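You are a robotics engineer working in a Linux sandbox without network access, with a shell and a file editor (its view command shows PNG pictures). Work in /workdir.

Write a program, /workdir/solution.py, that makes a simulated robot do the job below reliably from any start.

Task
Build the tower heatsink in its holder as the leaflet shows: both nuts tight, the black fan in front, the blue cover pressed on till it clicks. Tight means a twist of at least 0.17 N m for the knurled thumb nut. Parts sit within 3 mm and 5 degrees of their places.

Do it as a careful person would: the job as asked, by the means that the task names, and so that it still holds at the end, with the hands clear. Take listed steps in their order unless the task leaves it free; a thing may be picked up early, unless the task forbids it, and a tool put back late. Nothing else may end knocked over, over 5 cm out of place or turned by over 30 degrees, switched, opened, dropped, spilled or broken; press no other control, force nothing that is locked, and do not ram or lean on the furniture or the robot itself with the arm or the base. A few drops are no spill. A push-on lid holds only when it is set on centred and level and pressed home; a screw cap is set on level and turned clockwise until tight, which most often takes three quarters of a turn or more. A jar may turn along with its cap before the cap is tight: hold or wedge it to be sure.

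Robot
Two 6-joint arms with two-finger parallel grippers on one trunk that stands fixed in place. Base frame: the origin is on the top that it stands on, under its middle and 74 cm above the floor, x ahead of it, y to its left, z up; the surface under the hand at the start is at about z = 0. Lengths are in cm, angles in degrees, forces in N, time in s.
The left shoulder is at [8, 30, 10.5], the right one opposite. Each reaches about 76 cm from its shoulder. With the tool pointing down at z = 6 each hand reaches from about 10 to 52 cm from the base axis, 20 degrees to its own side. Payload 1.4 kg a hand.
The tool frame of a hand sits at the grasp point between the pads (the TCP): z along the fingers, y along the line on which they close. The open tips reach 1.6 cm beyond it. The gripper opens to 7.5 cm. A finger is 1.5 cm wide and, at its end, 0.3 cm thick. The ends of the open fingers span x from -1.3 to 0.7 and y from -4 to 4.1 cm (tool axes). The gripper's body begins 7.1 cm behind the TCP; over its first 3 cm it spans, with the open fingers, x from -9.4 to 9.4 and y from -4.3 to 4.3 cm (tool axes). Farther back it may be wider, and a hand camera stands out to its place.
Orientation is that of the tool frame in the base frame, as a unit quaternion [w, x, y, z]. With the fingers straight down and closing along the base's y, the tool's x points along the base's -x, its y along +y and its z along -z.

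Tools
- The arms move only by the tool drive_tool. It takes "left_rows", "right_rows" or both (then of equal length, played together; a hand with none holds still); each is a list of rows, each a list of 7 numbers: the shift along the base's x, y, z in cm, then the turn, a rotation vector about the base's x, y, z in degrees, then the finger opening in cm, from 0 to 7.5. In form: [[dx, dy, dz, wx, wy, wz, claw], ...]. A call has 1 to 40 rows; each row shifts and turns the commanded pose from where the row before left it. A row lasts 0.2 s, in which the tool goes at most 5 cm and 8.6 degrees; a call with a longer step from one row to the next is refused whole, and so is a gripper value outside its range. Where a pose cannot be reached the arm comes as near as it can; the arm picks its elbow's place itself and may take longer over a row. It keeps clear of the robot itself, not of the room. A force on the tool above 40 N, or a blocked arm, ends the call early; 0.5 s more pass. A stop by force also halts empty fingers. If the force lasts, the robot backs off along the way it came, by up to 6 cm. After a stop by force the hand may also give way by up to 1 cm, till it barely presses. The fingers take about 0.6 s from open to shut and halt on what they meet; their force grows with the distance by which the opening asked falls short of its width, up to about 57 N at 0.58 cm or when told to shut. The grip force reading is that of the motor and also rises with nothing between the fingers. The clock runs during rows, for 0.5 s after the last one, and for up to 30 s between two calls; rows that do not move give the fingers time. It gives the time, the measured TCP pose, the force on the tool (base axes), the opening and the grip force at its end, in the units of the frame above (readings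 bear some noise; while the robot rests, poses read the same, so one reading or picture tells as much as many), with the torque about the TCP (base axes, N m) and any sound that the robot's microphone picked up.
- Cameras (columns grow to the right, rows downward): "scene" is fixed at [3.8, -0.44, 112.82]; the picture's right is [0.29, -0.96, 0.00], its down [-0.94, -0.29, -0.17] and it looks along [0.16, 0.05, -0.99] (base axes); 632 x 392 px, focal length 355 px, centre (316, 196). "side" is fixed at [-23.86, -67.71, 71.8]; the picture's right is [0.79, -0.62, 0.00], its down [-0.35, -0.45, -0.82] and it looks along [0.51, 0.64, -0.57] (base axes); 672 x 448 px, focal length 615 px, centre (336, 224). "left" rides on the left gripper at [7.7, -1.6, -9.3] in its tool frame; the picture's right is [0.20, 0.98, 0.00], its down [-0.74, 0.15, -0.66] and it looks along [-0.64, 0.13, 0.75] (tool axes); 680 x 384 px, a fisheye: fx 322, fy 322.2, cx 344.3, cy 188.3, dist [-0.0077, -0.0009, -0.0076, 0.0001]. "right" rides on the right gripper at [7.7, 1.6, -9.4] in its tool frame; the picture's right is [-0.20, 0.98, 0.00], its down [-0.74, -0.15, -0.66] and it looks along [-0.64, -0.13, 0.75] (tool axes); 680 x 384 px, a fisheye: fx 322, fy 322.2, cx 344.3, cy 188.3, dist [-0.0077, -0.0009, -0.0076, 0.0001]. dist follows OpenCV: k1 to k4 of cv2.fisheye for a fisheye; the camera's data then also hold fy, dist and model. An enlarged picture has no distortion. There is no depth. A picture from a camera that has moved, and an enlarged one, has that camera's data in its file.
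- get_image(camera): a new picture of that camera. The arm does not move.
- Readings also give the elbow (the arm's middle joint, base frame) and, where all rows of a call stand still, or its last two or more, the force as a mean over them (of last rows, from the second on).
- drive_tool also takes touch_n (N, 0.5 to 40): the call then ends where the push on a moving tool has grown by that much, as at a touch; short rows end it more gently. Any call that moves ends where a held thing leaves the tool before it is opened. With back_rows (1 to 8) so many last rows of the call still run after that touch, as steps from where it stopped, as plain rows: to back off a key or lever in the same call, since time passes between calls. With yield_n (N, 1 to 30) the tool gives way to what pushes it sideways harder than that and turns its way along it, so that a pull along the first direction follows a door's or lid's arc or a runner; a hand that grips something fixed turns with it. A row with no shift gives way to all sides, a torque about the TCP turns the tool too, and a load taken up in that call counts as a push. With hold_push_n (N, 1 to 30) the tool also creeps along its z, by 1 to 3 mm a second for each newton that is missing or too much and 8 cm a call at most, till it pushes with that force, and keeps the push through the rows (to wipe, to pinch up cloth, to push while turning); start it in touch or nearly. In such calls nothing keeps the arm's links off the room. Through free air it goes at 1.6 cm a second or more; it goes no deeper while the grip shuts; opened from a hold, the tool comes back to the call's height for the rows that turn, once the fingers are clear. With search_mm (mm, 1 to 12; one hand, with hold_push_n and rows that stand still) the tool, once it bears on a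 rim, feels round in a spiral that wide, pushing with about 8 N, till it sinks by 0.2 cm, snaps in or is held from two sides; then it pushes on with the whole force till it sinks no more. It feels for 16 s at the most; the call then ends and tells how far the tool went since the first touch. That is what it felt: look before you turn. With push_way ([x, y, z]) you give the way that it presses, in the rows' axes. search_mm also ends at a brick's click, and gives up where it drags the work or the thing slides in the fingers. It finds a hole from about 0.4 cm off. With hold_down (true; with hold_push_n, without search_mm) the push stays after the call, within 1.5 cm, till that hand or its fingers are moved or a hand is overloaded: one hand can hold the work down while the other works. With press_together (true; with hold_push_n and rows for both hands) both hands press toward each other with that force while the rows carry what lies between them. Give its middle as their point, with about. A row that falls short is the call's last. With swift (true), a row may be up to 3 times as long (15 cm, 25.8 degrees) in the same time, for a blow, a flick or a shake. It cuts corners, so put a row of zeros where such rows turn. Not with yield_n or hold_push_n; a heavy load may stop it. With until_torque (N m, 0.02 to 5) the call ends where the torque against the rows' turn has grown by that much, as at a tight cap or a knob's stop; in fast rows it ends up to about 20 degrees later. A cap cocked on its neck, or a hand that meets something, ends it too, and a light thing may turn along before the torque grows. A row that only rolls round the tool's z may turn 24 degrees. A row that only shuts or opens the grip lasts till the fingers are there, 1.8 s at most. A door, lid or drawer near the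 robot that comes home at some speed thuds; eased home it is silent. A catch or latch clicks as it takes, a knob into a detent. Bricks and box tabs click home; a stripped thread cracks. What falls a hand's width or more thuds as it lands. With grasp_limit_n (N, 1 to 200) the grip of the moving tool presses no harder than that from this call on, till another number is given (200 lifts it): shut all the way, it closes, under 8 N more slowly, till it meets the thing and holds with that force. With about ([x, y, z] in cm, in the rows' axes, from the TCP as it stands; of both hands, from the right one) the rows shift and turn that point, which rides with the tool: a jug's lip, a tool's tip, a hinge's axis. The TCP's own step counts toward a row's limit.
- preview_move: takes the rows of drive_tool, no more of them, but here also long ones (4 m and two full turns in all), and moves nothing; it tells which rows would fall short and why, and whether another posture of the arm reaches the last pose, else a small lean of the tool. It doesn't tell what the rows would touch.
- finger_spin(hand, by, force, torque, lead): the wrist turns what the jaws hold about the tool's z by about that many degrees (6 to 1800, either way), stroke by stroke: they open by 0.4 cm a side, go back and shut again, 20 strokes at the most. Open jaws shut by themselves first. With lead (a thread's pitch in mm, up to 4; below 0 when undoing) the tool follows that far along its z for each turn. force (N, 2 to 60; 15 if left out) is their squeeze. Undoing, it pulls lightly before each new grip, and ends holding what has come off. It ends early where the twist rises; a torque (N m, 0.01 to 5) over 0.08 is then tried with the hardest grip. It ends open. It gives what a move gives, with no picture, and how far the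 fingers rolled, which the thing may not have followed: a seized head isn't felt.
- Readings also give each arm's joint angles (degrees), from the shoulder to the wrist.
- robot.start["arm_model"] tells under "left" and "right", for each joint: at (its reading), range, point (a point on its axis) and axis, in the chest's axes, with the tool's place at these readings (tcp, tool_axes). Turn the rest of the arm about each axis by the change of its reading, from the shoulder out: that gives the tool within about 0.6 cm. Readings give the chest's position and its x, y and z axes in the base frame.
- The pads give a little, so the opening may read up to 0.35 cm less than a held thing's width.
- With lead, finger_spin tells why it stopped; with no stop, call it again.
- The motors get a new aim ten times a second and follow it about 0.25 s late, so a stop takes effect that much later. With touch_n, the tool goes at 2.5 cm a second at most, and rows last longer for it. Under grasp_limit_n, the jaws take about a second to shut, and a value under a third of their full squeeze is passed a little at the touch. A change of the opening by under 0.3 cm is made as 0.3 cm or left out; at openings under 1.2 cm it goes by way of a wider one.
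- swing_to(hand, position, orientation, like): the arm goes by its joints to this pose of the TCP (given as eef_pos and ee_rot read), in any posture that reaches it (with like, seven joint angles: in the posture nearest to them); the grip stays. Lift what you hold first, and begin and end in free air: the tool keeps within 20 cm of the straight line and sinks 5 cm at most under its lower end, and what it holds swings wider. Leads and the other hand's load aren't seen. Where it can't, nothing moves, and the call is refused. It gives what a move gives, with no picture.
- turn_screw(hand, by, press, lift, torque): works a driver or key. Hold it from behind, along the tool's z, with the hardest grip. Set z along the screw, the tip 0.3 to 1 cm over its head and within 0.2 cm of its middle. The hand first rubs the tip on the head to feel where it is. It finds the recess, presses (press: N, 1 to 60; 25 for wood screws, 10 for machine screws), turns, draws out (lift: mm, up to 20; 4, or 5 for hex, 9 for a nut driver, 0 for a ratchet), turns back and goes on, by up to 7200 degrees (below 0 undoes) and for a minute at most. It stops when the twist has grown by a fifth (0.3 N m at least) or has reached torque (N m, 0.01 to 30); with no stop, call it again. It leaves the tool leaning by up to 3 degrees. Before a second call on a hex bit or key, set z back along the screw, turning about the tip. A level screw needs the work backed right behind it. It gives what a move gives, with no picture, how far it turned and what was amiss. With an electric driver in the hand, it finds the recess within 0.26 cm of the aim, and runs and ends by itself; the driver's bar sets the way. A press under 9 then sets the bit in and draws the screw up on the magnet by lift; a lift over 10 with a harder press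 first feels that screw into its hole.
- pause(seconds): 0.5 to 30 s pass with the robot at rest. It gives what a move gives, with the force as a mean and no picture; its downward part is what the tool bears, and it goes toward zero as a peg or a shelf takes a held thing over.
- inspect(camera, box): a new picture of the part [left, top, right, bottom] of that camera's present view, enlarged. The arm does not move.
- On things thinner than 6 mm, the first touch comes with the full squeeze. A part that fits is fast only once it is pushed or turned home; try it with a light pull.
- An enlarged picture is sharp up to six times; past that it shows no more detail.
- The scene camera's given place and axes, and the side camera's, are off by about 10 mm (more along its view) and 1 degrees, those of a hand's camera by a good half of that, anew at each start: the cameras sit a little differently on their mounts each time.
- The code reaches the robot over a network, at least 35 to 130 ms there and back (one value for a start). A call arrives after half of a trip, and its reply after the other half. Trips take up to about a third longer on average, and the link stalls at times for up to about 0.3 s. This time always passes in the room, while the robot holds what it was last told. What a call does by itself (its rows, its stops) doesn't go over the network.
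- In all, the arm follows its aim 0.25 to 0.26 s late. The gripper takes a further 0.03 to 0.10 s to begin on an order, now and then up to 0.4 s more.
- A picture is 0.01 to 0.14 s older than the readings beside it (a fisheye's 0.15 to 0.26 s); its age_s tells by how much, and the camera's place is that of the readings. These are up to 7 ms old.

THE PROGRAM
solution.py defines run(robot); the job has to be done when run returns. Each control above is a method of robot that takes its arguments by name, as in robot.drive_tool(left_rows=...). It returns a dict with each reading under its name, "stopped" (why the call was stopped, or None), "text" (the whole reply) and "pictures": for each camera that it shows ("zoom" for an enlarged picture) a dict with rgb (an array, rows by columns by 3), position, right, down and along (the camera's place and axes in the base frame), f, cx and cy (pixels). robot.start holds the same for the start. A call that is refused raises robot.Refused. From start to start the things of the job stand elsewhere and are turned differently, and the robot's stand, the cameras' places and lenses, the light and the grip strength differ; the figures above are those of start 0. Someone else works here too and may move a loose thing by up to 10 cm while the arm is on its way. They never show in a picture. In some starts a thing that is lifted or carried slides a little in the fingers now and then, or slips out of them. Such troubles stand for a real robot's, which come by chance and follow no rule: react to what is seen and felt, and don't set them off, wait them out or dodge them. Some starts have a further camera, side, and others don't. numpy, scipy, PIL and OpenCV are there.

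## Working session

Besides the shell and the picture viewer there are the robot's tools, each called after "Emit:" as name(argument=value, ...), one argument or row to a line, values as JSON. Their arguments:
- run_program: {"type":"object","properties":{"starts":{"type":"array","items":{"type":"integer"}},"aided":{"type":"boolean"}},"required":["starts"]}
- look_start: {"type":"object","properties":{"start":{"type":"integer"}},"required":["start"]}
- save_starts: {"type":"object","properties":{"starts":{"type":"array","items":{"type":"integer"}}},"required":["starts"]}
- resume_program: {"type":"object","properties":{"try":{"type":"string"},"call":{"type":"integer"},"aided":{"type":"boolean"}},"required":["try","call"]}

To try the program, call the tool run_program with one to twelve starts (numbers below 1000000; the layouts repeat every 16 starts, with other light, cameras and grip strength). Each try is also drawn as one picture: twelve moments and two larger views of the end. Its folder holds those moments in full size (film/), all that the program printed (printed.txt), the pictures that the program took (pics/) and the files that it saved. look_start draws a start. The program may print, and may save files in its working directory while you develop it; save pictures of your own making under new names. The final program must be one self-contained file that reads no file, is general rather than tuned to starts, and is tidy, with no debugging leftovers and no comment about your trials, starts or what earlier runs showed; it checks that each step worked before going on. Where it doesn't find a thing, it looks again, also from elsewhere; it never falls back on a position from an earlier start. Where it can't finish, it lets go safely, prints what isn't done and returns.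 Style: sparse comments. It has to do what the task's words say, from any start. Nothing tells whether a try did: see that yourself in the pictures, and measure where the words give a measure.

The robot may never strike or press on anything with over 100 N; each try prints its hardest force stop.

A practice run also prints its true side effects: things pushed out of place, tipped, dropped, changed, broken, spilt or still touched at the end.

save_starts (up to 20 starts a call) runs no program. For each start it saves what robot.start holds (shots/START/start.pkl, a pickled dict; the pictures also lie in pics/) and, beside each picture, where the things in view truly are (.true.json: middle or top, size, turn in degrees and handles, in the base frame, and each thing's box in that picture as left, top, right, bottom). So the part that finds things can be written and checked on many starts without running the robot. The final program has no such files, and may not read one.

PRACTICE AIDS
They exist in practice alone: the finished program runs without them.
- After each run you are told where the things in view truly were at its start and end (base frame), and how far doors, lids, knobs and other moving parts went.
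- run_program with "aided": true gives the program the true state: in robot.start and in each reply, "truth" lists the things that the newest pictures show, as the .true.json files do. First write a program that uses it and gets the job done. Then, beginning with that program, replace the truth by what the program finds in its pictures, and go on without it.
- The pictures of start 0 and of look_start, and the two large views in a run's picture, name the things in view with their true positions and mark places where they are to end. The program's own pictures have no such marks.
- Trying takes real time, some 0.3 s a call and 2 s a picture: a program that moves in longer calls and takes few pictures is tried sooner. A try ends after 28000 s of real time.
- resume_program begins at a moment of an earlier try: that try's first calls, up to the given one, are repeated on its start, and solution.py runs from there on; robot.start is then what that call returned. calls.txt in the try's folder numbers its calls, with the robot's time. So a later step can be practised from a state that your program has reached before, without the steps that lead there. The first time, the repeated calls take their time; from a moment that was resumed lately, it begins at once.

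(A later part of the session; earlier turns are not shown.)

```bash
cd /workdir; cat src/i_hands.py
```

```text
# ---------------------------------------------------------------- taking and setting down

FIRM, SLID = (0.12, 0.07, 0.12, 0.6, 0.8, 0.7), (0.3, 0.12, 0.3, 2, 5, 2)
# How far a part may move in its place.
PLAY = {"base": (0.04, 0.04, 0.01, 0.1, 0.1, 0.6), "pipe": (0.03, 0.03, 0.02, 0.5, 0.8, 0.4),
        "bar": (0.06, 0.06, 0.02, 0.3, 0.2, 0.8), "nut": (0.06, 0.06, 0.05, 1, 1, 1),
        "pack": (0.08, 0.08, 0.04, 0.3, 0.3, 0.7), "black fan": (0.1, 0.1, 0.05, 0.5, 0.5, 1),
        "white fan": (0.1, 0.1, 0.05, 0.5, 0.5, 1), "cover": (0.1, 0.1, 0.1, 1, 1, 1)}


class Grasp:
    """Where the finger tips go in a part's frame, how wide the part is there, and how the fingers come to it."""

    def __init__(self, tips, yaw, pitch, width, opening, come, merit=1.0):
        T = tool_at((0, 0, 0), yaw, pitch)
        corners = carry(T, [(FINGER[0, k], 0, TIP) for k in (1, 2)])
        self.T = pose(tips - np.r_[corners[:, :2].mean(0), corners[:, 2].min()]) @ T
        self.before = pose(come) @ self.T
        self.yaw, self.pitch, self.width, self.opening, self.merit = yaw, pitch, width, opening, merit
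        self.span, self.shut = (0, 0), self

    def moved(self, T):
        other = copy.copy(self)
        other.T, other.before = T @ self.T, T @ self.before
        return other

    def askew(self, angle):
        """This grasp with the hand turned against the part, which comes into line as the fingers shut."""
        other = self.moved(swivelled(np.eye(4), self.T[:3, 3], angle * Z))
        other.opening, other.merit = min(self.opening + 0.05 * abs(angle), OPEN), self.merit * (0.7 - 0.01 * abs(angle))
        return other


def leaning(tips, yaw, pitches, width, opening, come, merit=1.0):
    """Grasps that differ in pitch; the first is the best."""
    return [Grasp(tips, yaw, pitch, width, opening, come, merit - 0.005 * abs(pitch - pitches[0])) for pitch in pitches]


def any_lean(tips, yaw, width, opening, height, merit=1.0):
    return leaning(tips, yaw, (20, *range(-20, 20, 5), *range(25, 51, 5)), width, opening, height * Z, merit)


def shifted(tips, way, *details):
    """Grasps at the middle of two faces, and less good ones to both sides of it."""
    return [g for k in (0, -1, 1) for g in any_lean(np.add(tips, k * way), *details, 1 - 0.3 * abs(k))]


CARRYING = {
    "base": shifted((0, 0, 0.2), 1.5 * X, 0, 3.58, 5.4, 2.5) + any_lean((0, 0, 0.5), 90, 5.2, 5.9, 3.4, 0.8),
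    "bar": shifted((0, 0, 0.2), 3 * X, 0, 2.8, 4.6, 2.6) + any_lean((0, 0, 0.95), 90, 4.4, 6, 2, 0.7),
    "nut": any_lean((0, 0, 0.35), 0, 2 * NUT_R, 3.8, 2.2),
    "pack": shifted((0, 0, 0.3), 2 * Y, 90, 5.2, 7, 2.7),
    "cover": shifted((0, 0, 0.2), 1.8 * Y, 90, 4.8, 6.6, 2.3),
}
CARRYING["black fan"] = CARRYING["white fan"] = [
    g for yaw in (90, -90) for g in shifted((-0.6, 0, 5.6), 1.8 * Y, yaw, 2.51, 4.4, 3.5)]
ASKEW = {name: [g.askew(side * angle) for g in grasps for side in SIDES for angle in (10, 20, 30, 40)
                if g.width / np.cos(np.radians(angle)) + 3 * np.tan(np.radians(angle)) < 7.2]
         for name, grasps in CARRYING.items() if name != "nut"}


def when_lying(turn, tips, yaw, width, opening, pitches=range(-40, 51, 5)):
    """Grasps from above for a part that lies turned; the tips' place is given in the part's frame."""
    grasps = [Grasp((0, 0, 0), yaw + back, pitch, width, opening, Z).moved(pose(tips, np.negative(turn)))
              for back in (0, 180) for pitch in pitches]
    for grasp in grasps:
        grasp.before, grasp.shut = grasp.T @ pose(-2.5 * Z), grasp
    return grasps


def from_below(grasp, slant):
    """A grasp for a fan on its rails: one finger slides under its edge at a slant, the other one comes down on it."""
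    under = grasp.T[:3, 3] + TIP * grasp.T[:3, 2] + grasp.opening / 2 * X
    other = grasp.moved(pose((1.3 - under[0]) * X) @ swivelled(np.eye(4), under, slant * np.cross(grasp.T[:3, 2], X)))
    other.before, other.merit = pose(-3 * grasp.T[:3, 2]) @ other.T, 1.2 - 0.01 * slant
    return other


FAN_ENDS = [g for turn, z in (((0, 0, 0), 6.7), (ON_HEAD, 1.3))
            for g in when_lying(turn, (-0.55, 0, z), 90, 2.51, 4.4, range(-30, 31, 15))]
RIGHTING = {
    "base": when_lying(ON_SIDE, (0.75, 0.3, 0.55), 0, 1.1, 2.6, (-15, 0, 15)),
    "pipe": when_lying(ON_BACK, (PIPE_R, 0, 4), 0, 2 * (LEG_Y + PIPE_R), OPEN),
    "bar": when_lying(ON_SIDE, (0, -0.2, 0.9), 0, 1.8, 3.4) + when_lying(ON_HEAD, (3.3, 0, 1.2), 0, 2.8, 4.6),
    "nut": when_lying(ON_SIDE, (0, -0.3, 0.62), 0, NUT_H, 2.8, (0,)) + when_lying(ON_HEAD, (0, 0, 1.05), 0, 2 * NUT_R, 3.8),
    "pack": when_lying(ON_SIDE, (0, 2.2, 1), 90, 5.2, 7) + when_lying(ON_BACK, (-1, 0, 1), 90, PACK_H, 3.6),
    "cover": when_lying(ON_SIDE, (0, 1.8, 0.7), 90, 4.8, 6.6) + when_lying(ON_BACK, (-0.8, 0, 0.7), 90, 1.4, 3)
    + when_lying(ON_HEAD, (0, 2.4, 1.15), 90, 4.8, 6.6),
}
RIGHTING["black fan"] = RIGHTING["white fan"] = [
    *(g for side in SIDES for g in when_lying(ON_FRONT, (0.9, side * 4.19, 5.5), 0, 0.58, 2)),
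    *FAN_ENDS, *(from_below(g, slant) for g in FAN_ENDS for slant in (20, 30))]
LIFT = {name: 5 if name == "pipe" else 3.5 for name in PLAY}


def turns_of(body):
    period = KINDS[body.name].period
    return [flat(0, 0, 0, yaw) for yaw in np.arange(0, 360, 18 if period == 1 else period or 360)]


def headroom(T, opening):
    """How high the lowest point of a hand is at each of these poses."""
    balls = hand_balls(round(opening, 1), 0)
    return (carry(T, balls[:, :3])[..., 2] - balls[:, 3]).min(-1)


def releases(body, rest, grasp):
    """Poses in which a part can be let go so that it comes to this rest, each with its pose after that."""
    found = []
    for T in rest.rest @ turns_of(body):
        lean, corners = unit((T @ grasp.T)[:3, 2] * [1, 1, 0]), carry(T, body.shape.corners)
        balance = np.degrees(np.arctan2((corners @ lean).max(), corners[:, 2].max() / 2))
        for angle in np.arange(0, max(balance - 20, 1), 5):
            tilted = pose(turn=angle * np.cross(Z, lean)) @ T
            part, hand = carry(tilted, body.shape.corners)[:, 2].min(), headroom(tilted @ grasp.T, grasp.opening) + 0.05
            if hand - 0.01 * angle > part - 0.03 * angle:
                found.append((angle, raised(tilted, -min(part, hand - 0.01 * angle)), T))
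    found.sort(key=lambda f: f[0])
    return [f[1:] for f in found if f[0] in (found[0][0], 15 * (found[0][0] > 0) + found[0][0])][:2]


class Hands(Bench):
    def freedom(self, arm, body, places, grasps):
        """For each place of a body and each grasp: above 0 where the arm can come to it and lift it."""
        T, before = (np.reshape([[place @ getattr(g, key) for g in grasps] for place in places], (-1, 4, 4))
                     for key in ("T", "before"))
        q, free = np.zeros((len(T), 6)), np.zeros(len(T))
        openings = np.tile([g.opening for g in grasps], len(places))
        for opening in set(openings):
            ok = openings == opening
            free[ok] = headroom(T[ok], opening) > -0.1
            for poses in (T, before, raised(T, LIFT[body.name])):
                ok &= free > 0
                if ok.any():
                    q[ok], room = arm.solve(poses[ok], None if poses is T else q[ok])
                    free[ok] = np.minimum(free[ok], (room - ROOM) / 12)
                ok &= free > 0
                if ok.any():
                    free[ok] = np.minimum(free[ok], arm.clearance(q[ok], opening, [body, self.top], other=False) - 0.25)
        return np.maximum(free.reshape(len(places), -1), 0) * [g.merit for g in grasps]

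    def options(self, arm, body, grasps):
        """Ways to take a body where it stands, as (freedom, arm, grasp, pose of the body); the best first."""
        places = [body.T @ turn for turn in turns_of(body)]
        free = self.freedom(arm, body, places, grasps)
        return sorted(((free[i, k], arm, grasps[k], places[i]) for i, k in np.argwhere(free)), key=lambda o: -o[0])

    def spots(self, body, rest, away):
        """Free places on the table that lie at least so far away from the holder, the handier ones first."""
        P = lattice((14, 44), (-42, 30), 0.3, 23)
        P = P[(norm(P - self.holder.T[:3, 3]) > away) & (norm((P - body.middle())[:, :2]) > 2.5)]
        size = norm(carry(rest, body.shape.frame)[:, :2]).max()
        room = np.min([b.shape.distance(carry(inv(b.T), P), 12) for b in self.obstacles()
                       if b not in (body, self.top)], 0) - size
        order = np.argsort(norm(P - (24, -2, 0)) - 4 * np.minimum(room, 4))
        return P[order][room[order] > 1.2] * [1, 1, 0]

    def best_spot(self, body, carrier, grasp, release, rest, arm, grasps, away):
        """Where a carrier can best leave a body for the arm to take it, with the merit of that place."""
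        best, turns = (0, None), turns_of(body)[::3 if body.name == "nut" else 1]
        spots = self.spots(body, rest, away)[:96]
        for k in range(0, len(spots), 8):
            places = np.array([flat(*p, yaw) for p in spots[k:k + 8] for yaw in range(0, 360, 30)])
            free = self.freedom(carrier, body, places @ release, [grasp])[:, 0] / grasp.merit
            places, free = places[free > 0], free[free > 0]
            if len(places):
                then = np.max([self.freedom(arm, body, places @ rest @ turn, grasps).max(1) for turn in turns], 0)
                merit = np.minimum(then, free + 0.2) + free / (20 + k / 8)
                best = max(best, (merit.max(), places[merit.argmax()]), key=lambda b: b[0])
            if best[0] > 0.6:
                break
        return best

    def relay(self, body, arm, grasps, away=0):
        """Moves a body to where the arm can take it with one of the grasps, or at least to a handier place or rest."""
        rests, upright = RESTS[body.name], body.kind is KINDS[body.name]
        choice = CARRYING.get(body.name, grasps) if upright else RIGHTING[body.name]
        ways = [o for a in self.arms for o in self.options(a, body, choice)]
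        if upright and max([o[0] for o in ways], default=0) < 0.3:
            ways += [o for a in self.arms for o in self.options(a, body, ASKEW.get(body.name, choice))]
        ways.sort(key=lambda o: -o[0])
        for k, rest in enumerate(rests[:1 if upright else rests.index(body.kind) + 1]):
            onward = [g for g in RIGHTING[body.name] if any(releases(body, r, g.shut) for r in rests[:k])]
            tried, plans = set(), []
            for free, carrier, grasp, place in ways:
                sort = carrier, grasp.yaw, grasp.pitch // 20
                for release, T in releases(body, rest, grasp.shut) if len(tried) < 5 and sort not in tried else ():
                    tried.add(sort)
                    taker = (carrier, onward) if onward else (arm, grasps)
                    merit, spot = self.best_spot(body, carrier, grasp.shut, release, T, *taker, away)
                    plans += [(merit * free, carrier, grasp, place, spot @ release, spot @ T)] if merit else []
                if plans and max(p[0] for p in plans) > 0.4 * free:
                    break
            if plans:
                merit, carrier, grasp, place, release, T = max(plans, key=lambda p: p[0])
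                note('relay', body.name, carrier.side, merit, k, release[:3, 3], turn_of(release), grasp is grasp.shut, grasp.yaw, grasp.pitch)
                if self.pick(carrier, body, grasp, place):
                    body.kind, body.home = rest, (release, T)
                    self.set_down(carrier, release, T)
                    if not upright:
                        self.examine(body)
                return
        raise Trouble(f"no hand can take the {body.name}")

    def set_down(self, arm, release, T):
        """Lets the held body go at one pose, from which it comes to rest at the other."""
        level = np.allclose(release, T, atol=0.01)
        arm.go(raised(release, 2.5) @ inv(arm.grip), 0.3)
        self.lower(arm, release, beyond=1.0 * level, within=0.8)
        body = self.let_go(arm)
        self.add(body.name, body).expect(nudge(T, gap(body.T, release) * [1, 1, 0, 0, 0, 1]), SEEN_FROM_AFAR)
        if level:
            self.study(arm, body)

    def fetch(self, body, arm, grasps):
        misses = 0
        for _ in range(12):
            ways = self.options(arm, body, grasps) if body.kind is KINDS[body.name] or body.name == "pipe" else []
            if not ways or misses >= 2 and body.name != "pipe":
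                self.relay(body, arm, grasps)
                misses = 0
            elif self.pick(arm, body, *ways[0][2:]):
                return
            else:
                misses += 1
        raise Lost(f"the {body.name} can't be taken")

    def back_off(self, arm, T):
        """A pose behind T from which the camera has a wider view of what the hand would hold at T."""
        back = -(T @ arm.mount)[:3, 2]
        poses = np.array([pose(a * back + b * Z) @ T for a, b in ((7, 3), (5, 4), (3, 5), (2, 3), (0, 3), (0, 0))])
        q, room = arm.solve(poses)
        return poses[np.minimum(np.minimum(arm.clearance(q), room - ROOM), 2).argmax()]

    def pick(self, arm, body, grasp, place):
        """Tells whether the body hangs in the fingers."""
        body.expect(place, body.doubt)
        self.park(arm.other)
        arm.go(self.back_off(arm, place @ grasp.before), 1)
        arm.jaws(grasp.opening)
        for step in range(4):
            place = body.T
            if step:
                arm.go(place @ grasp.before, 0.2)
            if not self.study(arm, body):
                if step:
                    arm.go(self.back_off(arm, place @ grasp.before), 1)
                if not (step and self.study(arm, body)):
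                    self.find_again(body)
                return False
            if self.freedom(arm, body, [body.T], [grasp]).max() == 0:
                return False
            if step and norm(gap(body.T, place)[:3]) < 0.5:
                break
        if not self.take(arm, body, grasp):
            return False
        self.things.remove(body)
        body.home = body.T, body.T
        arm.line(raised(body.T @ grasp.T, LIFT[body.name]), 0.8)
        self.check_grip(arm, arm.look())
        if body.kind is RESTS[body.name][0] and grasp is grasp.shut and norm(gap(arm.grip, inv(grasp.T))[:3]) > 0.6:
            self.set_down(arm, *body.home)
        return arm.held is body

    def take(self, arm, body, grasp):
        T = body.T @ grasp.T
        arm.settle(body.T @ grasp.before, 0.15)
        arm.line(T, 0.5, touch_n=12)
        arm.settle(T, 0.2, 2)
        note('grasp miss', gap(T, arm.T))
        arm.jaws(0)
        note('width', arm.opening, grasp.width)
        if not max(grasp.width - 0.6, 0.2) < arm.opening < grasp.width + (0.25 if grasp is grasp.shut else 1.6):
            arm.jaws(grasp.opening)
            arm.line(body.T @ grasp.before)
            return False
        arm.held, arm.grasp, arm.grip = body, grasp.shut, inv(grasp.shut.T) @ grasp.T @ inv(arm.T) @ body.T
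        arm.grip[1, 3] = inv(grasp.shut.T)[1, 3]
        arm.first_grip = arm.grip
        return True

    def check_grip(self, arm, views):
        """Measures how the held body sits in the fingers."""
        body, camera, others = arm.held, views[0].camera, self.around(arm.held)
        tool = camera.T @ inv(arm.mount)
        doubt, camera.doubt = camera.doubt, None
        body.expect(tool @ arm.first_grip, spread(FIRM, tool) * (4 if body.name == "pipe" else 1))
        fit(views, [body], 0.2, others)
        firm, arm.grip = agreement(views, body, others), inv(tool) @ body.T
        body.expect(raised(tool @ arm.first_grip, -0.3), spread(SLID, tool) + spread((0, 0, 0.7, 0, 0, 0)))
        slid = fit_widely(views, body, body, others)
        note('grip', body.name, firm, gap(arm.grip, arm.first_grip), slid, gap(inv(tool) @ body.T, arm.first_grip))
        if slid > max(firm + 0.08, 0.3):
            note('SLID')
            arm.grip = arm.first_grip = inv(tool) @ body.T
        camera.doubt, body.T = doubt, tool @ arm.grip
        snap('grip', views, [body], others)
        for view in views:
            view.screens = [*view.screens[:1], (body.shape, inv(camera.T) @ body.T)]

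    def sight(self, arm, focus):
        views = arm.look()
        arm.zoom(views, focus)
        self.check_grip(arm, views)
        return self.fix(arm, views)

    def bring_watcher(self, arm, target):
        found = [self.viewpoints(arm.other, target, far, range(-45, 46, 15), range(0, 61, 10)) for far in (21, 25)]
        T, q = (np.concatenate(part) for part in zip(*found))
        if not len(q):
            raise Trouble(f"the {arm.other.side} camera finds no place to watch from")
        aim = (T @ arm.other.mount)[:, :3, 2]
        best = norm(aim - unit([0.6, -1, -0.35])).argmin()
        note('watchers', len(q), aim[best])
        arm.other.jaws(OPEN)
        arm.other.swing(q[best])

    def watch(self, arm, focus):
        """Measures with the other hand's camera where the held body is."""
        views, body = arm.other.look(), arm.held
        arm.other.zoom(views, focus)
        camera = views[0].camera
        for view in views:
            view.screens = [*view.screens, (make_fingers(round(arm.opening, 1)), inv(camera.T) @ arm.T)]
        body.expect(arm.load, spread((0.25, 0.25, 0.25, 1, 1, 1)))
        self.things.append(body)
        self.fix(arm.other, views)
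        self.things.remove(body)
        doubt, camera.doubt = camera.doubt, None
        fit_widely(views[1:], body, body, self.built)
        camera.doubt = doubt
        fit(views, [*self.built, body], 0.1, self.things)
        share = agreement(views, body, self.built)
        note('watch', share, gap(body.T, body.prior), np.sqrt(np.diag(body.rest)))
        snap('watch', views, [*self.built, body])
        arm.grip = inv(arm.T) @ body.T
        return share

    def align(self, arm, goal, height, focus, within=0.1):
        """Brings the held body over its goal, by sight; goal gives a pose by the newest measures."""
        for _ in range(3):
            arm.settle(raised(goal(), height) @ inv(arm.grip), within, 3)
            share = self.sight(arm, focus)
            miss = gap(raised(goal(), height), arm.load)
            note('align', share, miss, truly(self, arm.held))
            if max(norm(miss[:2]), norm(miss[3:]) / 8) < within + 0.15:
                break

    def feed(self, arm, goal, mouth, focus):
        """Feels the held body past the rim that it meets at the height mouth over its goal."""
        for _ in range(4):
            self.align(arm, goal, mouth + 0.5, focus)
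            T, shift = goal(), np.array([0, 0, mouth - 0.5])
            arm.alight(raised(T, mouth + 0.2), 0.08)
            for k in range(9):
                arm.line(pose(shift) @ T @ inv(arm.grip), 0.15)
                miss = gap(arm.load, T)
                note('feed', shift, miss - [0, 0, mouth, 0, 0, 0], arm.force)
                if miss[2] < mouth - 0.22:
                    return
                shift[:2] = np.clip(shift[:2] + 0.07 * spiral(k) - miss[:2], -0.6, 0.6)
            arm.line(raised(T, mouth + 0.5) @ inv(arm.grip), 0.3)
        raise Trouble(f"the {arm.held.name} doesn't go in")

    def lower(self, arm, T, force=8, beyond=0.4, within=0.3):
        """Lowers the held body till it bears on its place."""
        aim = T
        for k in range(9):
            stopped = arm.line(raised(aim, -beyond) @ inv(arm.grip), 0.3, touch_n=force + k)
            miss = gap(arm.load, T)
            note('lower', bool(stopped), miss, arm.force)
            if miss[2] < within + 0.2 * max(k - 4, 0):
                return
            aim = pose((*spiral(k) * 0.11, 0)) @ T
            arm.line(raised(aim, miss[2] + 0.3) @ inv(arm.grip), 0.3)
            self.check_grip(arm, arm.look())
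            arm.settle(raised(aim, gap(arm.load, T)[2]) @ inv(arm.grip), 0.07, 2)
        raise Trouble(f"the {arm.held.name} sticks on its way down")

    def let_go(self, arm):
        body, grasp = arm.held, arm.grasp
        body.expect(arm.load)
        arm.held = None
        arm.jaws(grasp.opening)
        arm.line(body.T @ grasp.before @ inv(grasp.T) @ inv(body.T) @ arm.T, 0.8)
        return body

    def seated(self, arm, body, T):
        """Looks whether a part that was let go in the holder is in its place; else it is left as it was seen."""
        views = arm.look()
        body.expect(T, spread((0.2, 0.2, 0.3, 2, 2, 2)))
        arm.zoom(views, body.corners())
        fit(views, [*self.built, body], 0.3, self.things)
        near, close = agreement(views, body, self.built), body.T
        views[0].camera.doubt = None
        body.expect(raised(T, 0.4), spread((0.35, 0.35, 0.7, 5, 5, 4)))
        body.score = fit_widely(views, body, body, self.built)
        if body.score < near + 0.06:
            body.score, body.T = near, close
        miss = gap(body.T, T)
        note('seated', body.name, near, body.score, miss, truly(self, body))
        snap('seated', views, [*self.built, body])
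        least = 0.45 if body.name == "pipe" else 0.33
        return body.score > least and norm(miss[:2]) < 0.36 and abs(miss[2]) < 0.27 and norm(miss[3:]) < 5
```

```bash
cd /workdir; cat src/j_steps.py; cat dev/base.py
```

```text
# ---------------------------------------------------------------- the steps of the leaflet

BAR_Z, NUT_Z, THREAD_START, STUD_TOP, PIPE_TOP, LEAD = 2.2, 3.0, 3.45, PLATE + STUD_H, PLATE + 0.5 + PIPE_H, 0.08
PACKS_TOP, COVER_H, SNUG, TIGHT = COMB_TOP + 4 * PACK_H, 1.4, 0.14, 0.27
PIPE_PLACES = (PITCH, 0, -PITCH)
BUILDING = {
    "base": leaning((0, 0, 0.5), -90, (25, 20), 5.2, 5.9, 3.4 * Z),
    "pipe": leaning((0.6, 0, 5), 0, (45, 40, 50), 2 * (LEG_Y + PIPE_R), OPEN, -3 * X)
    + [Grasp((PIPE_R - 0.54 * np.cos(np.radians(pitch)), 0, 6), 0, pitch, 2 * (LEG_Y + PIPE_R), OPEN, -3 * X, 0.3)
       for pitch in (50, 55, 60)],
    "bar": leaning((3.9, 0, 0.2), 0, (0,), 2.8, 4.6, 2.6 * Z),
    "pack": leaning((0, -0.8, 0.9), 90, (25, 30, 35), 5.2, 7, 2.2 * Z),
    "black fan": leaning((-0.6, 0.7, 6.5), 90, (45, 40, 50, 55), 2.51, 4.4, 3.5 * Z),
    "white fan": leaning((-0.6, -0.7, 6.5), -90, (50, 40, 45, 55), 2.51, 4.4, 3.5 * Z),
    "cover": leaning((0, 0.4, 0.35), 90, (30, 35, 25), 4.8, 6.6, 2.2 * Z),
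}


class Job(Hands):
    def place(self, x, z, yaw=0.0):
        return self.holder.T @ flat(x, 0, z, yaw)

    def region(self, x, y, z):
        return carry(self.holder.T, lattice(x, y, z, 2))

    def over(self, name, x, z, yaw=0.0):
        """A place that is reckoned from where a built part was last seen."""
        T = [b for b in self.built[1:] if b.name == name][-1].T
        return flat(*T[:2, 3], 0, yaw_of(T)) @ flat(x, 0, z, yaw)

    def on_pipes(self, z):
        """The middle of the pipes' tips, at a height."""
        tips = np.array([carry(b.T, (0, 0, PIPE_H)) - x * self.holder.T[:3, 0]
                         for b, x in zip([b for b in self.built[1:] if b.name == "pipe"], PIPE_PLACES)])
        return flat(*(tips.min(0) + tips.max(0))[:2] / 2, z, yaw_of(self.holder.T))

    def next_one(self, name):
        if not self.named(name):
            return self.find(name)
        if name == "pipe":
            return min(self.named(name), key=lambda b: b.T[0, 3])
        return min(self.named(name), key=lambda b: norm(b.T[:2, 3] - self.holder.T[:2, 3]))

    def make_room(self, arm, tools):
        """Moves fans away that stand where the hand has to work."""
        balls = arm.balls(arm.solve(tools)[0], 5.0)
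        for fan in self.named("black fan") + self.named("white fan"):
            for _ in range(3):
                if fan.gaps(*balls).min() < 0.8:
                    self.relay(fan, self.right, BUILDING[fan.name], away=22)

    def install(self, name, arm, insert, seat, height, grasps=None):
        """Fetches a part and has insert bring it down to its seat from that height, as often as it takes."""
        grasps, body, reason = grasps or BUILDING[name], self.next_one(name), "it doesn't sit in its place"
        rooms = [arm.solve([raised(seat, z) @ g.T for z in (0, height)])[1].min() for g in grasps]
        grasps = [g for g, room in zip(grasps, rooms) if room >= min(max(rooms), 7) or name == "nut"]
        for _ in range(8):
            try:
                for hand in self.arms:
                    if hand.held and (hand is not arm or hand.grasp not in grasps):
                        self.set_down(hand, *hand.held.home)
                if body in self.things:
                    if seat[2, 3] < COMB_TOP:
                        self.make_room(arm, [seat @ flat(0, 0, z, yaw) @ g.T for g in grasps for z in (0, height)
                                             for yaw in np.linspace(*g.span, 6)])
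                    self.fetch(body, arm, grasps)
                    keep(self, 'held%d' % len(self.built))
                if arm.held:
                    insert(arm, seat)
                    self.let_go(arm)
                if self.confirm(arm, body, seat):
                    body.expect(seat, spread(PLAY[name]))
                    self.built.append(body)
                    return
            except Trouble as trouble:
                note('TROUBLE', trouble)
                reason = trouble
                if isinstance(trouble, Dropped):
                    self.after_slip(seat)
        raise Lost(reason)

    def after_slip(self, seat):
        (arm,) = [a for a in self.arms if a.held]
        body = self.let_go(arm)
        note('slipped at', body.T[:3, 3])
        if not self.in_line(body.T, seat, 4):
            self.add(body.name, body)
            if body.name == "pipe" and self.in_line(body.T, body.home[1]):
                body.expect(body.home[1], SEEN_FROM_AFAR)
            else:
                self.find_again(body)

    def confirm(self, arm, body, seat):
        """Tells whether a part that was let go is in its seat; if not, it is taken or looked for again."""
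        if "fan" in body.name and self.seated(arm.other, body, seat):
            return True
        for again in (False, True):
            if again:
                arm.go(self.back_off(arm, seat @ arm.grasp.before), 1)
            if self.seated(arm, body, seat):
                return True
        unseen = body.score < 0.35
        if unseen:
            body.expect(seat)
        if body.name == "nut":
            body.expect(flat(*body.T[:3, 3], yaw_of(self.holder.T) + np.mean(arm.grasp.span)))
        arm.go(body.T @ arm.grasp.before)
        if not self.take(arm, body, arm.grasp):
            self.find_again(self.add(body.name, body))
        elif unseen and body.name != "nut":
            self.lower(arm, seat)
            self.let_go(arm)
            return True
        return False

    @staticmethod
    def in_line(A, B, within=2):
        return norm(A[:2, 3] - B[:2, 3]) < within

    def hover(self, arm, T):
        if self.in_line(arm.load, T) and arm.load[2, 3] < T[2, 3] + 1:
            arm.line(T @ inv(arm.grip), 0.4)
        else:
            arm.go(T @ inv(arm.grip), 0.3)

    def put(self, arm, goal, mouth, focus):
        self.hover(arm, raised(goal(), mouth + 1.1))
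        self.feed(arm, goal, mouth, focus)

    def set_base(self, arm, T):
        focus = self.region((-6, 6), (-3, 3), (1, 4))
        self.hover(arm, raised(T, 5.2))
        self.align(arm, lambda: T, 5.2, focus, 0.2)
        self.feed(arm, lambda: T, 0.42, focus)
        self.lower(arm, T)

    def set_pipe(self, arm, T):
        self.put(arm, lambda: T, COMB_TOP - PLATE - 0.8, self.region((-2, 2), (-4, 4), (2, 9)))
        self.lower(arm, T)

    def set_bar(self, arm, T):
        if not self.in_line(arm.load, T) or arm.load[2, 3] > PIPE_TOP:
            # The wrist can't hold the bar level above the pipes, so its front end leads.
            for lean in range(17, 30, 3):
                top = T @ pose((3.9, 0, 12.6 + 0.16 * lean), (0, -lean, 0)) @ pose((-3.9, 0, 0))
                if arm.solve(top @ inv(arm.grip))[1][0] > 6:
                    break
            self.hover(arm, top)
            self.align(arm, lambda: top, 0, self.region((-5.5, 5.5), (-3, 3), (12, 15)), 0.2)
        arm.line(raised(T, 4) @ inv(arm.grip), touch_n=12)
        self.feed(arm, lambda: self.over("base", 0, BAR_Z), STUD_TOP - BAR_Z, self.region((-5.5, 5.5), (-2, 2), (2, 5)))
        self.lower(arm, T)

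    def stroke_span(self, arm, stud, grasp):
        """The longest span of yaws through which the hand can turn a nut on a stud."""
        yaws, free = np.arange(-60, 190, 2.0), True
        for z in (0, 1.8):
            q, room = arm.solve([stud @ flat(0, 0, z, yaw) @ grasp.T for yaw in yaws])
            spare = [b for b in self.built + self.things if b.name in ("base", "bar", "black fan", "white fan")]
            free &= (room > 1.5) & (arm.clearance(q, 3.0, spare, other=False) > 0.25)
        runs = np.flatnonzero(np.diff(np.r_[0, free, 0])).reshape(-1, 2) - [0, 1]
        return max(yaws[runs], key=np.ptp, default=np.zeros(2))

    def install_nut(self, x, pitches):
        grasps, stud = leaning((0, 0, 0.38), 0, pitches, 2 * NUT_R, 3.4, 2.2 * Z), self.place(x, NUT_Z)
        for grasp in grasps:
            grasp.span = self.stroke_span(self.right, stud, grasp)
        note('spans', *[g.span for g in grasps])
        widest = max(np.ptp(g.span) for g in grasps)
        if widest < 16:
            raise Lost("the hand has no room to turn the nut")
        self.install("nut", self.right, self.set_nut, stud, 1.2, [g for g in grasps if np.ptp(g.span) > 0.8 * widest])

    def set_nut(self, arm, T):
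        x, (low, high) = (inv(self.holder.T) @ T)[0, 3], arm.grasp.span
        turned, slides, rows, idle = 0, 0, int((high - low) / 7.5) + 1, [0.05]

        def start():
            return self.over("bar", x, THREAD_START, high - 4)

        def stroke(yaws):
            z = max(THREAD_START - LEAD * turned / 360, NUT_Z)
            return arm.solve([self.over("bar", x, z, yaw) @ inv(arm.grip) for yaw in yaws], arm.q)[0]

        def yaw_now():
            return wrap(yaw_of(inv(self.holder.T) @ arm.load) - high) + high

        def new_grip():
            back = stroke(np.linspace(yaw_now(), high, rows + 1)[1:])
            arm.follow(np.vstack([arm.aim, back]), [3.0] * (rows + 1))
            arm.aim = arm.aim + 0.25 * (arm.q - arm.aim)
            return back[[-1, -1]], [3.0, 0.0]

        if not self.in_line(arm.load, T, 0.6) or arm.load[2, 3] > THREAD_START + 0.15:
            self.put(arm, start, STUD_TOP - THREAD_START, self.region((x - 1.5, x + 1.5), (-1.5, 1.5), (3, 5.5)))
            arm.line(raised(start(), -0.1) @ inv(arm.grip), 0.15)
        snug = arm.follow(stroke(np.linspace(yaw_now(), low, 2 * rows + 1)[1:]), until_torque=SNUG)
        arm.grip = arm.first_grip = inv(arm.grasp.T)
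        while turned < 3600:
            q, claws = new_grip()
            if snug:
                arm.follow(q, claws)
                peak = 0
                for yaw in np.arange(high - 3, low - 1, -3):
                    arm.follow(stroke([yaw]))
                    peak = max(peak, arm.torque[2] - np.median(idle))
                    note('tighten', turned, yaw, yaw_now(), arm.torque, np.median(idle), arm.opening, truly(self, arm.held)[:40])
                    if peak > TIGHT and turned > 1500:
                        return
                # At the limit of their grip the fingers slide round the nut.
                snug, slides = peak > SNUG, slides + 1 if peak > 0.7 * TIGHT else 0
                if slides >= 3:
                    return
            else:
                q = np.vstack([q, stroke(np.linspace(high, low, rows + 1)[1:])])
                snug = arm.follow(q, claws + [0.0] * rows, until_torque=SNUG) or arm.torque[2] > np.median(idle) + SNUG
                idle += [] if snug else [arm.torque[2]]
                note('stroke', turned, yaw_now(), arm.torque, arm.force, arm.opening, truly(self, arm.held)[:40])
            turned += high - low
        self.let_go(arm)
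        raise Lost("the nut doesn't get tight")

    def set_pack(self, arm, T):
        focus = self.region((-3, 3), (-4.2, 4.2), (11, 16.5))
        self.put(arm, lambda: self.on_pipes(T[2, 3]), PIPE_TOP - T[2, 3], focus)
        self.lower(arm, T)

    def set_fan(self, arm, T):
        side = np.sign((inv(self.holder.T) @ T)[0, 3])
        focus = self.region((side, side * 5.2), (-4.5, 4.5), (11, 21))

        def at(out, y, z, tilt=0.0):
            T = self.over("pack", 0, PACKS_TOP) @ pose((side * (FAN_X + out), y, z), (-tilt, 0, 0))
            return T @ flat(0, 0, 0, 90 + 90 * side)

        def move(*where, pace=0.15):
            arm.line(at(*where) @ inv(arm.grip), pace)
            note('hook', gap(arm.load, at(0, 0, 0)), arm.force, arm.torque)
            return gap(arm.load, at(0, 0, 0))

        def hook():
            """One rail dips beside the packs and slides along them into its groove; then the other one follows."""
            move(0.25, 0.25, 1.1, 4, pace=0.4)
            self.watch(arm, focus)
            arm.alight(at(0.25, 0.25, 0.6, 4))
            move(0.25, 0.25, -0.08, 4)
            for out in np.arange(0.1, -0.55, -0.1):
                if move(out, -0.48, -0.15, 4)[1] < -0.24:
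                    break
            return move(0.7 * out, -0.42, -0.7, 3)[2] < -0.48

        aside = np.zeros(3)
        if not (self.in_line(arm.load, T, 0.7) and arm.load[2, 3] < PACKS_TOP - 1):
            self.hover(arm, at(0, 0, 1.8))
            self.check_grip(arm, arm.look())
            self.bring_watcher(arm, self.place(side * 2, 15)[:3, 3])
            if not any(hook() for _ in range(4)):
                raise Trouble(f"the {arm.held.name} doesn't go into its grooves")
            aside = side * 0.12 * X + 0.6 * gap(arm.load, at(0, 0, 0))[1] * Y
            arm.line(pose(aside) @ at(0, 0, -1.5) @ inv(arm.grip), 0.2)
        self.lower(arm, pose(aside) @ at(0, 0, -6.35), beyond=0, within=0.17)
        note('fan in', self.watch(arm, self.region((side, side * 5.2), (-4.5, 4.5), (7, 16))), gap(arm.load, T), truly(self, arm.held))

    def set_cover(self, arm, T):
        focus, arm.snapped = self.region((-3, 3), (-4.2, 4.2), (11, 16)), False
        self.put(arm, lambda: self.on_pipes(PACKS_TOP), PIPE_TOP - PACKS_TOP, focus)
        arm.line(self.on_pipes(T[2, 3]) @ inv(arm.grip), 0.15)

    def press_cover(self):
        arm = self.right
        T = self.on_pipes(PACKS_TOP) @ Grasp((0, 0, COVER_H), 45, 18, 0, 0, Z).T
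        arm.go(raised(T, 3), 0.5)
        arm.jaws(0)
        for _ in range(3):
            arm.settle(raised(T, 0.7))
            for depth in np.arange(-0.3, 4, 0.3):
                if arm.line(raised(T, -depth), 0.15) or arm.snapped:
                    break
                note('press', depth, gap(arm.T, T), arm.force)
            arm.line(raised(T, 3), 0.5)
            if arm.snapped:
                return
        raise Lost("the cover doesn't click")

    def prepare(self):
        self.stand_back()
        self.survey()
        note([(b.name, b.T[:2, 3], round(yaw_of(b.T))) for b in self.things + self.built])
        for arm in self.arms:
            self.park(arm.other)
            self.calibrate(arm)
        for name in LOOSE:
            while len(self.named(name)) < KINDS[name].count:
                self.find(name)

    def steps(self):
        left, right, place = self.left, self.right, self.place
        yield "finding the parts", self.prepare
        yield "the base", lambda: self.install("base", left, self.set_base, place(0, PLATE), 5.2)
        for x in PIPE_PLACES:
            yield "the pipes", lambda x=x: self.install("pipe", left, self.set_pipe, place(x, PLATE + 0.5), 4.3)
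        yield "the clamp bar", lambda: self.install("bar", right, self.set_bar, place(0, BAR_Z), 4)
        yield "the front nut", lambda: self.install_nut(-STUD_X, (-30, -25, -20))
        yield "the back nut", lambda: self.install_nut(STUD_X, (0, -3, -6, 3, 6))
        for z in np.arange(COMB_TOP, PACKS_TOP - 1, PACK_H):
            yield "the fin packs", lambda z=z: self.install("pack", right, self.set_pack, place(0, z), PIPE_TOP + 1.1 - z)
        yield "the white fan", lambda: self.install("white fan", right, self.set_fan, place(FAN_X, COMB_TOP, 180), 9.8)
        yield "the black fan", lambda: self.install("black fan", right, self.set_fan, place(-FAN_X, COMB_TOP), 9.8)
        yield "the cover", lambda: self.install("cover", right, self.set_cover, place(0, PACKS_TOP + 0.15), 2)
        yield "pressing the cover on", self.press_cover

    def clear_away(self, arm):
        """Frees a hand and takes it away from the work."""
        if arm.held and not self.in_line(arm.load, self.holder.T, 6):
            self.set_down(arm, *arm.held.home)
        elif arm.held:
            arm.line(raised(arm.T, -arm.load[2, 3]), 0.3, touch_n=6)
            self.let_go(arm)
        self.park(arm)

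    def build(self):
        steps = list(self.steps())
        for k, (_, step) in enumerate(steps):
            if k < getattr(self, 'first', 0): continue  # dev
            try:
                step()
            except (Lost, Trouble, self.robot.Refused) as reason:
                print(f"Stopped: {reason}. Not done:", ", ".join(dict.fromkeys(name for name, _ in steps[k:])))
                note('GAVE UP', reason)
                break
            self.first = k + 1  # dev
            keep(self, 'step%02d' % k)
        else:
            print("The heatsink is built.")
        for arm in self.arms[::-1]:
            try:
                self.clear_away(arm)
            except (Trouble, self.robot.Refused) as reason:
                print(f"The {arm.side} hand isn't clear: {reason}")


def run(robot):
    SPY[0] = robot = Spy(robot)  # dev
    Job(robot).build()

import pickle, os, time
np.set_printoptions(precision=2,suppress=True,linewidth=200)
class Spy:
    def __init__(s,r,n=0): s.r=r; s.n=n; s.start=r.start; s.Refused=r.Refused; s.truth={}; s.t=0
    def __getattr__(s,k):
        f=getattr(s.r,k)
        def g(**kw):
            s.n+=1; out=f(**kw); s.t=out.get('t',s.t)
            if out.get('truth'): s.truth=out['truth']
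            if k not in('get_image','inspect'):
                h='left' if 'left_rows' in kw or kw.get('hand')=='left' else 'right'; rows=np.array(kw.get(h+'_rows',[[0]*7]))
                extra=[l for l in out['text'].split('\n') if any(w in l.lower() for w in('short','search','slid'))]
                if out.get('heard'): LOG.write('%d HEARD %s\n'%(s.n,out['heard'])); extra.append(out['heard'])
                if out.get('stopped') and not kw.get('touch_n') and not kw.get('until_torque'): LOG.write('%d STOP %s\n'%(s.n,out['stopped'][:150]))
                CALLS.write('%d %s t%.0f %s n%d d%s c%.2f %s -> p%s F%s M%s o%.2f g%.0f %s %s\n'%(s.n,k[:5],s.t,h[0],len(rows),rows[:,:6].sum(0),rows[-1,6],{a:b for a,b in kw.items() if 'rows' not in a} or '',np.array(out[h+'_eef_pos']),np.array(out.get(h+'_mean force',out[h+'_wrist_force'])),np.array(out[h+'_ft_torque']),out[h+'_opening'],out[h+'_finger_force'],out['stopped'] or '',extra or '')); CALLS.flush()
            return out
        return g
CALLS=open('moves.txt','w'); LOG=open('log.txt','w'); SPY=[None]; T0=time.time()
def note(*a):
    line=' '.join('%.2f'%x if isinstance(x,(float,np.floating)) else str(x) for x in a)
    LOG.write('%d %s\n'%(SPY[0].n,line)); LOG.flush(); CALLS.write('# '+line+'\n')
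def snap(label,views,bodies,others=()):
    os.makedirs('dbg',exist_ok=True)
    if DUMP: pickle.dump(dict(views=[(dict(v.picture,rgb=cv2.imencode('.jpg',v.rgb,[1,96,cv2.IMWRITE_JPEG_SAMPLING_FACTOR,cv2.IMWRITE_JPEG_SAMPLING_FACTOR_444])[1]),[(nm(s),T) for s,T in v.screens]) for v in views],cam=views[0].camera.T,prior=views[0].camera.prior,doubt=views[0].camera.doubt,bodies=[(nm(b.shape),b.T) for b in bodies],others=[(nm(b.shape),b.T) for b in others],truth=SPY[0].truth),open('dbg/%04d_%s.pkl'%(SPY[0].n,label),'wb'))
    ims=[overlay(v,bodies,1,others) for v in views]; h=max(i.shape[0] for i in ims)
    cv2.imwrite('dbg/%04d_%s.jpg'%(SPY[0].n,label),np.hstack([np.pad(i,((0,h-i.shape[0]),(0,0),(0,0))) for i in ims])[...,::-1])
class P(pickle.Pickler):
    def persistent_id(s,o):
        if isinstance(o,Spy): return 'robot'
        for k,v in SHAPES.items():
            if o is v: return k
    def reducer_override(s,o):
        if isinstance(o,type) and o.__name__ in globals() and globals()[o.__name__] is o and o.__module__==P.__module__: return (eval,('__import__("builtins").G["%s"]'%o.__name__,))
        return NotImplemented
class U(pickle.Unpickler):
    def persistent_load(s,k): return SPY[0] if k=='robot' else SHAPES[k]
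import builtins; builtins.G=globals()
def keep(job,label):
    P(open('ck_%s.pkl'%label,'wb')).dump((SPY[0].n,job.robot.start,job)); note('CHECKPOINT',label,'t=%.0f real=%.0f cpu=%.0f rss=%d'%(SPY[0].t,time.time()-T0,time.process_time(),__import__('resource').getrusage(0).ru_maxrss/1e3))
def restore(robot,path):
    SPY[0]=Spy(robot); n,start,job=U(open(path,'rb')).load(); SPY[0].n=n; SPY[0].start=start; return job
TRUE={'base':'copper base','pipe':'heat pipe','bar':'clamp bar','nut':'thumb nut','pack':'fin pack','cover':'top cover','black fan':'fan','white fan':'fan'}
def truly(job,body):
    """true centre/yaw/tilt of the nearest such thing, and my estimate, both from the holder"""
    tr=SPY[0].truth
    if not tr or body is None: return ''
    if isinstance(tr,dict): tr=tr.get('things',tr)
    h=job.holder.T; H=np.array([32,-5.5,0] if h[0,3]<34.7 else [37,-10.5,0])
    T=next((a.T@a.grip for a in job.arms if a.held is body),body.T); T=inv(h)@T
    c=carry(T,(body.shape.low+body.shape.high)/2)
    ts=[t for t in tr if TRUE[body.name] in t['name']]
    if not ts: return 'unseen'
    t=min(ts,key=lambda t:norm(t['centre']-H-c))
    return 'TRUE %s yaw %s tilt %s | mine %s %.1f %.1f'%(t['centre']-H,t['yaw'],t['tilt'],c,wrap(yaw_of(T)-90,180),tilt_of(T))
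DUMP=True
def nm(s): return next((k for k,v in SHAPES.items() if v is s),None) or round(2*(s.lines[:,1].max(initial=0)-FINGER[-1,4]),1)
```

```bash
cd /workdir; ls runs | tail -8; grep -n -E "^(17[0-9]|18[0-9]|19[0-5]) " runs/046_start19/moves.txt | cut -c1-230; grep -E "^(1[6-9][0-9]) " runs/046_start19/log.txt | cut -c1-250; grep -m1 "^[0-9]* \[(" runs/046_start19/log.txt | sed 's/array//g'
```

```text
044_start23
045_start22
046_start19
046_start20
046_start22
046_start24
046_start25
046_start26
189:171 drive t306 l n3 d[ 1.14 -0.03 -0.03  0.02  0.07 -0.01] c4.60  -> p[59.62 26.54  3.78] F[2.35 0.21 0.23] M[ 0.    0.06 -0.05] o4.58 g0  
190:172 drive t307 l n3 d[ 0.1   0.05  0.08  0.3  -0.29 -0.01] c4.60  -> p[59.78 26.58  3.93] F[-0.82 -0.05 -0.11] M[ 0.04  0.04 -0.02] o4.58 g0  
192:174 drive t308 l n3 d[ 0.35 -0.06  0.08  0.02 -0.04 -0.14] c4.60  -> p[60.05 26.55  3.98] F[ 0.83 -0.29 -0.17] M[-0.06  0.05  0.03] o4.58 g0  
193:175 drive t310 l n8 d[-0.   0.  -2.6 -0.  -0.   0. ] c4.60 {'touch_n': 12} -> p[60.35 26.49  2.94] F[-2.1  0.  -0.8] M[-0.02  0.02  0.03] o4.58 g0 stopped in row 6 (left hand): the force on the tool changed by as much as was a
194:176 drive t312 l n4 d[-0.2   0.09 -1.55  0.35  0.79 -0.13] c4.60  -> p[60.36 26.58  1.83] F[-2.66  0.1  -0.52] M[-0.01 -0.02 -0.02] o4.58 g0  
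195:177 drive t313 l n3 d[-0.18 -0.   -0.39  0.29  1.1  -0.15] c4.60  -> p[60.3  26.6   1.48] F[-0.52 -0.63  0.37] M[-0.01  0.03  0.02] o4.58 g0  
197:178 drive t314 l n2 d[0. 0. 0. 0. 0. 0.] c0.00  -> p[60.28 26.58  1.43] F[0.51 0.2  1.02] M[-0.05  0.   -0.01] o2.69 g53  
199:179 drive t316 l n7 d[ 0.01 -0.    3.5   0.   -0.    0.  ] c0.00  -> p[59.47 26.57  4.2 ] F[ 1.93 -0.21 -1.11] M[ 0.    0.02 -0.01] o2.69 g53  
201:181 drive t321 l n22 d[-36.85 -14.73  -1.06   1.71  -0.48  -9.73] c0.00  -> p[25.35 11.64  4.18] F[ 4.61  2.67 10.42] M[-0.13 -0.24  0.08] o2.69 g54  
202:182 drive t323 l n4 d[-1.84  0.18 -0.3  -0.07  5.   -1.25] c0.00  -> p[21.64 12.15  3.47] F[-0.4   0.77 -1.48] M[ 0.01 -0.01  0.02] o2.69 g53  
204:183 drive t324 l n4 d[ 1.67 -0.31  0.37 -0.34 -4.84  1.25] c0.00  -> p[23.14 11.81  3.83] F[-0.18 -0.07 -0.84] M[ 0.04  0.02 -0.02] o2.69 g53  
205:184 drive t327 l n14 d[-0.02 -0.   -3.5   0.   -0.   -0.  ] c0.00 {'touch_n': 8} -> p[23.08 11.78  1.24] F[-0.7  1.  -0.5] M[-0.02  0.03  0.01] o2.69 g53 stopped in row 11 (left hand): the force on the tool changed by as much 
207:185 drive t328 l n2 d[0. 0. 0. 0. 0. 0.] c4.60  -> p[23.21 11.81  1.32] F[-0.59  0.77 -0.33] M[-0.02  0.02  0.01] o4.58 g0  
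208:186 drive t330 l n6 d[ 0.17  0.04  2.68 -0.07 -0.08  0.25] c4.60  -> p[23.41 11.78  3.9 ] F[ 0.18 -0.45 -0.79] M[-0.02 -0.03 -0.01] o4.58 g0  
210:188 drive t336 l n21 d[-17.25  41.65  14.21  -0.85   3.61 122.72] c4.60  -> p[ 6.07 53.49 18.11] F[-0.5  -1.29 -1.21] M[-0.01  0.03  0.  ] o4.58 g0  
211:189 drive t343 r n29 d[19.44 62.51 -9.22  4.61  2.47 62.66] c7.50  -> p[25.44  9.03  8.95] F[-1.34 -1.7  -0.74] M[ 0.   -0.02 -0.02] o7.49 g0  
212:190 drive t344 r n2 d[0. 0. 0. 0. 0. 0.] c4.60  -> p[25.4   9.    8.91] F[0.21 0.29 0.39] M[0.01 0.03 0.01] o4.58 g0  
214:192 drive t346 r n5 d[ 1.   -0.7  -4.41  0.07  0.02  0.05] c4.60  -> p[26.4   8.25  4.5 ] F[0.41 0.57 0.4 ] M[-0.04  0.01  0.  ] o4.58 g0  
216:194 drive t348 r n3 d[ 0.01  0.    0.01  0.01 -0.    0.07] c4.60  -> p[26.4   8.25  4.49] F[-0.19 -0.21  0.2 ] M[-0.04  0.01 -0.04] o4.58 g0  
217:195 drive t350 r n8 d[ 0.    0.03 -2.6  -0.    0.    0.  ] c4.60 {'touch_n': 12} -> p[26.45  8.3   2.05] F[ 0.08 -0.34  0.6 ] M[0.03 0.03 0.01] o4.58 g0  
162 seated pipe 0.69 0.69 [ 0.07  0.01  0.09  0.1  -0.62 -0.06] TRUE [-1.5  0.   7.6] yaw -90.0 tilt 0 | mine [-1.49  0.    7.65] 89.9 0.6
162 CHECKPOINT step04 t=289 real=324 cpu=58 rss=300
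162 relay bar left 1.02 0 [23.55 10.36  0.  ] [  0.   0. -30.] True 0 25
165 study bar 0.81 0.81 [-0.45 -0.14 -0.    0.    0.   -0.34]
167 study bar 0.48 0.48 [-0.93  0.25  0.    0.   -0.    0.27]
170 study bar 0.83 0.83 [ 1.09 -0.03 -0.    0.    0.    0.  ]
173 study bar 0.81 0.81 [ 0.41 -0.08  0.   -0.   -0.   -0.21]
177 grasp miss [-0.15 -0.02 -0.09 -0.02 -0.08  0.19]
178 width 2.69 2.80
180 grip bar 0.59 [ 0.07 -0.    0.   -0.05  0.05 -0.11] 0.59 [ 0.08  0.   -0.01 -0.1   0.09 -0.2 ]
182 TROUBLE the left arm is held up
184 lower True [-0.23 -0.06 -0.11 -0.19  0.54 -0.47] [-0.7  1.  -0.5]
187 study bar 0.84 0.84 [ 0.27 -0.01  0.    0.    0.   -0.39]
191 study bar 0.77 0.77 [ 0.1   0.09  0.   -0.    0.    0.13]
193 study bar 0.72 0.72 [ 0.02 -0.01  0.   -0.   -0.    0.08]
195 grasp miss [-0.    0.1  -0.15 -0.3   0.24  0.09]
196 width 2.69 2.80
198 grip bar 0.52 [ 0.04  0.03 -0.03  0.03  0.03  0.42] 0.54 [ 0.06  0.03 -0.07  0.06  0.38  0.6 ]
198 CHECKPOINT held5 t=353 real=376 cpu=65 rss=300
11 [('leaflet', ([ 53.27, -10.37]), -2), ('carton', ([48.92, 43.53]), 0), ('carton', ([ 47.94, -59.74]), -1), ('rack', ([45.3 , 18.51]), -1), ('cover', ([45.95,  1.66]), 165), ('base', ([28.78, 19.62]), 148), ('nut', ([26.01, -0.92]), -4), ('nut', ([34.03,  6.3 ]), 0), ('pack', ([16.57, -0.99]), 40), ('pack', ([ 18.85, -14.03]), 4), ('pack', ([ 23.09, -39.81]), 172), ('pack', ([ 36.5 , -43.67]), 49), ('bar', ([60.96, 26.19]), 160), ('black fan', ([ 35.23, -26.06]), -27), ('white fan', ([ 45.01, -31.79]), -39), ('pipe', ([41.3 , 18.57]), -1), ('pipe', ([45.3 , 18.51]), -1), ('pipe', ([49.3 , 18.46]), -1), ('holder', ([ 37.39, -10.43]), -1)]
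```

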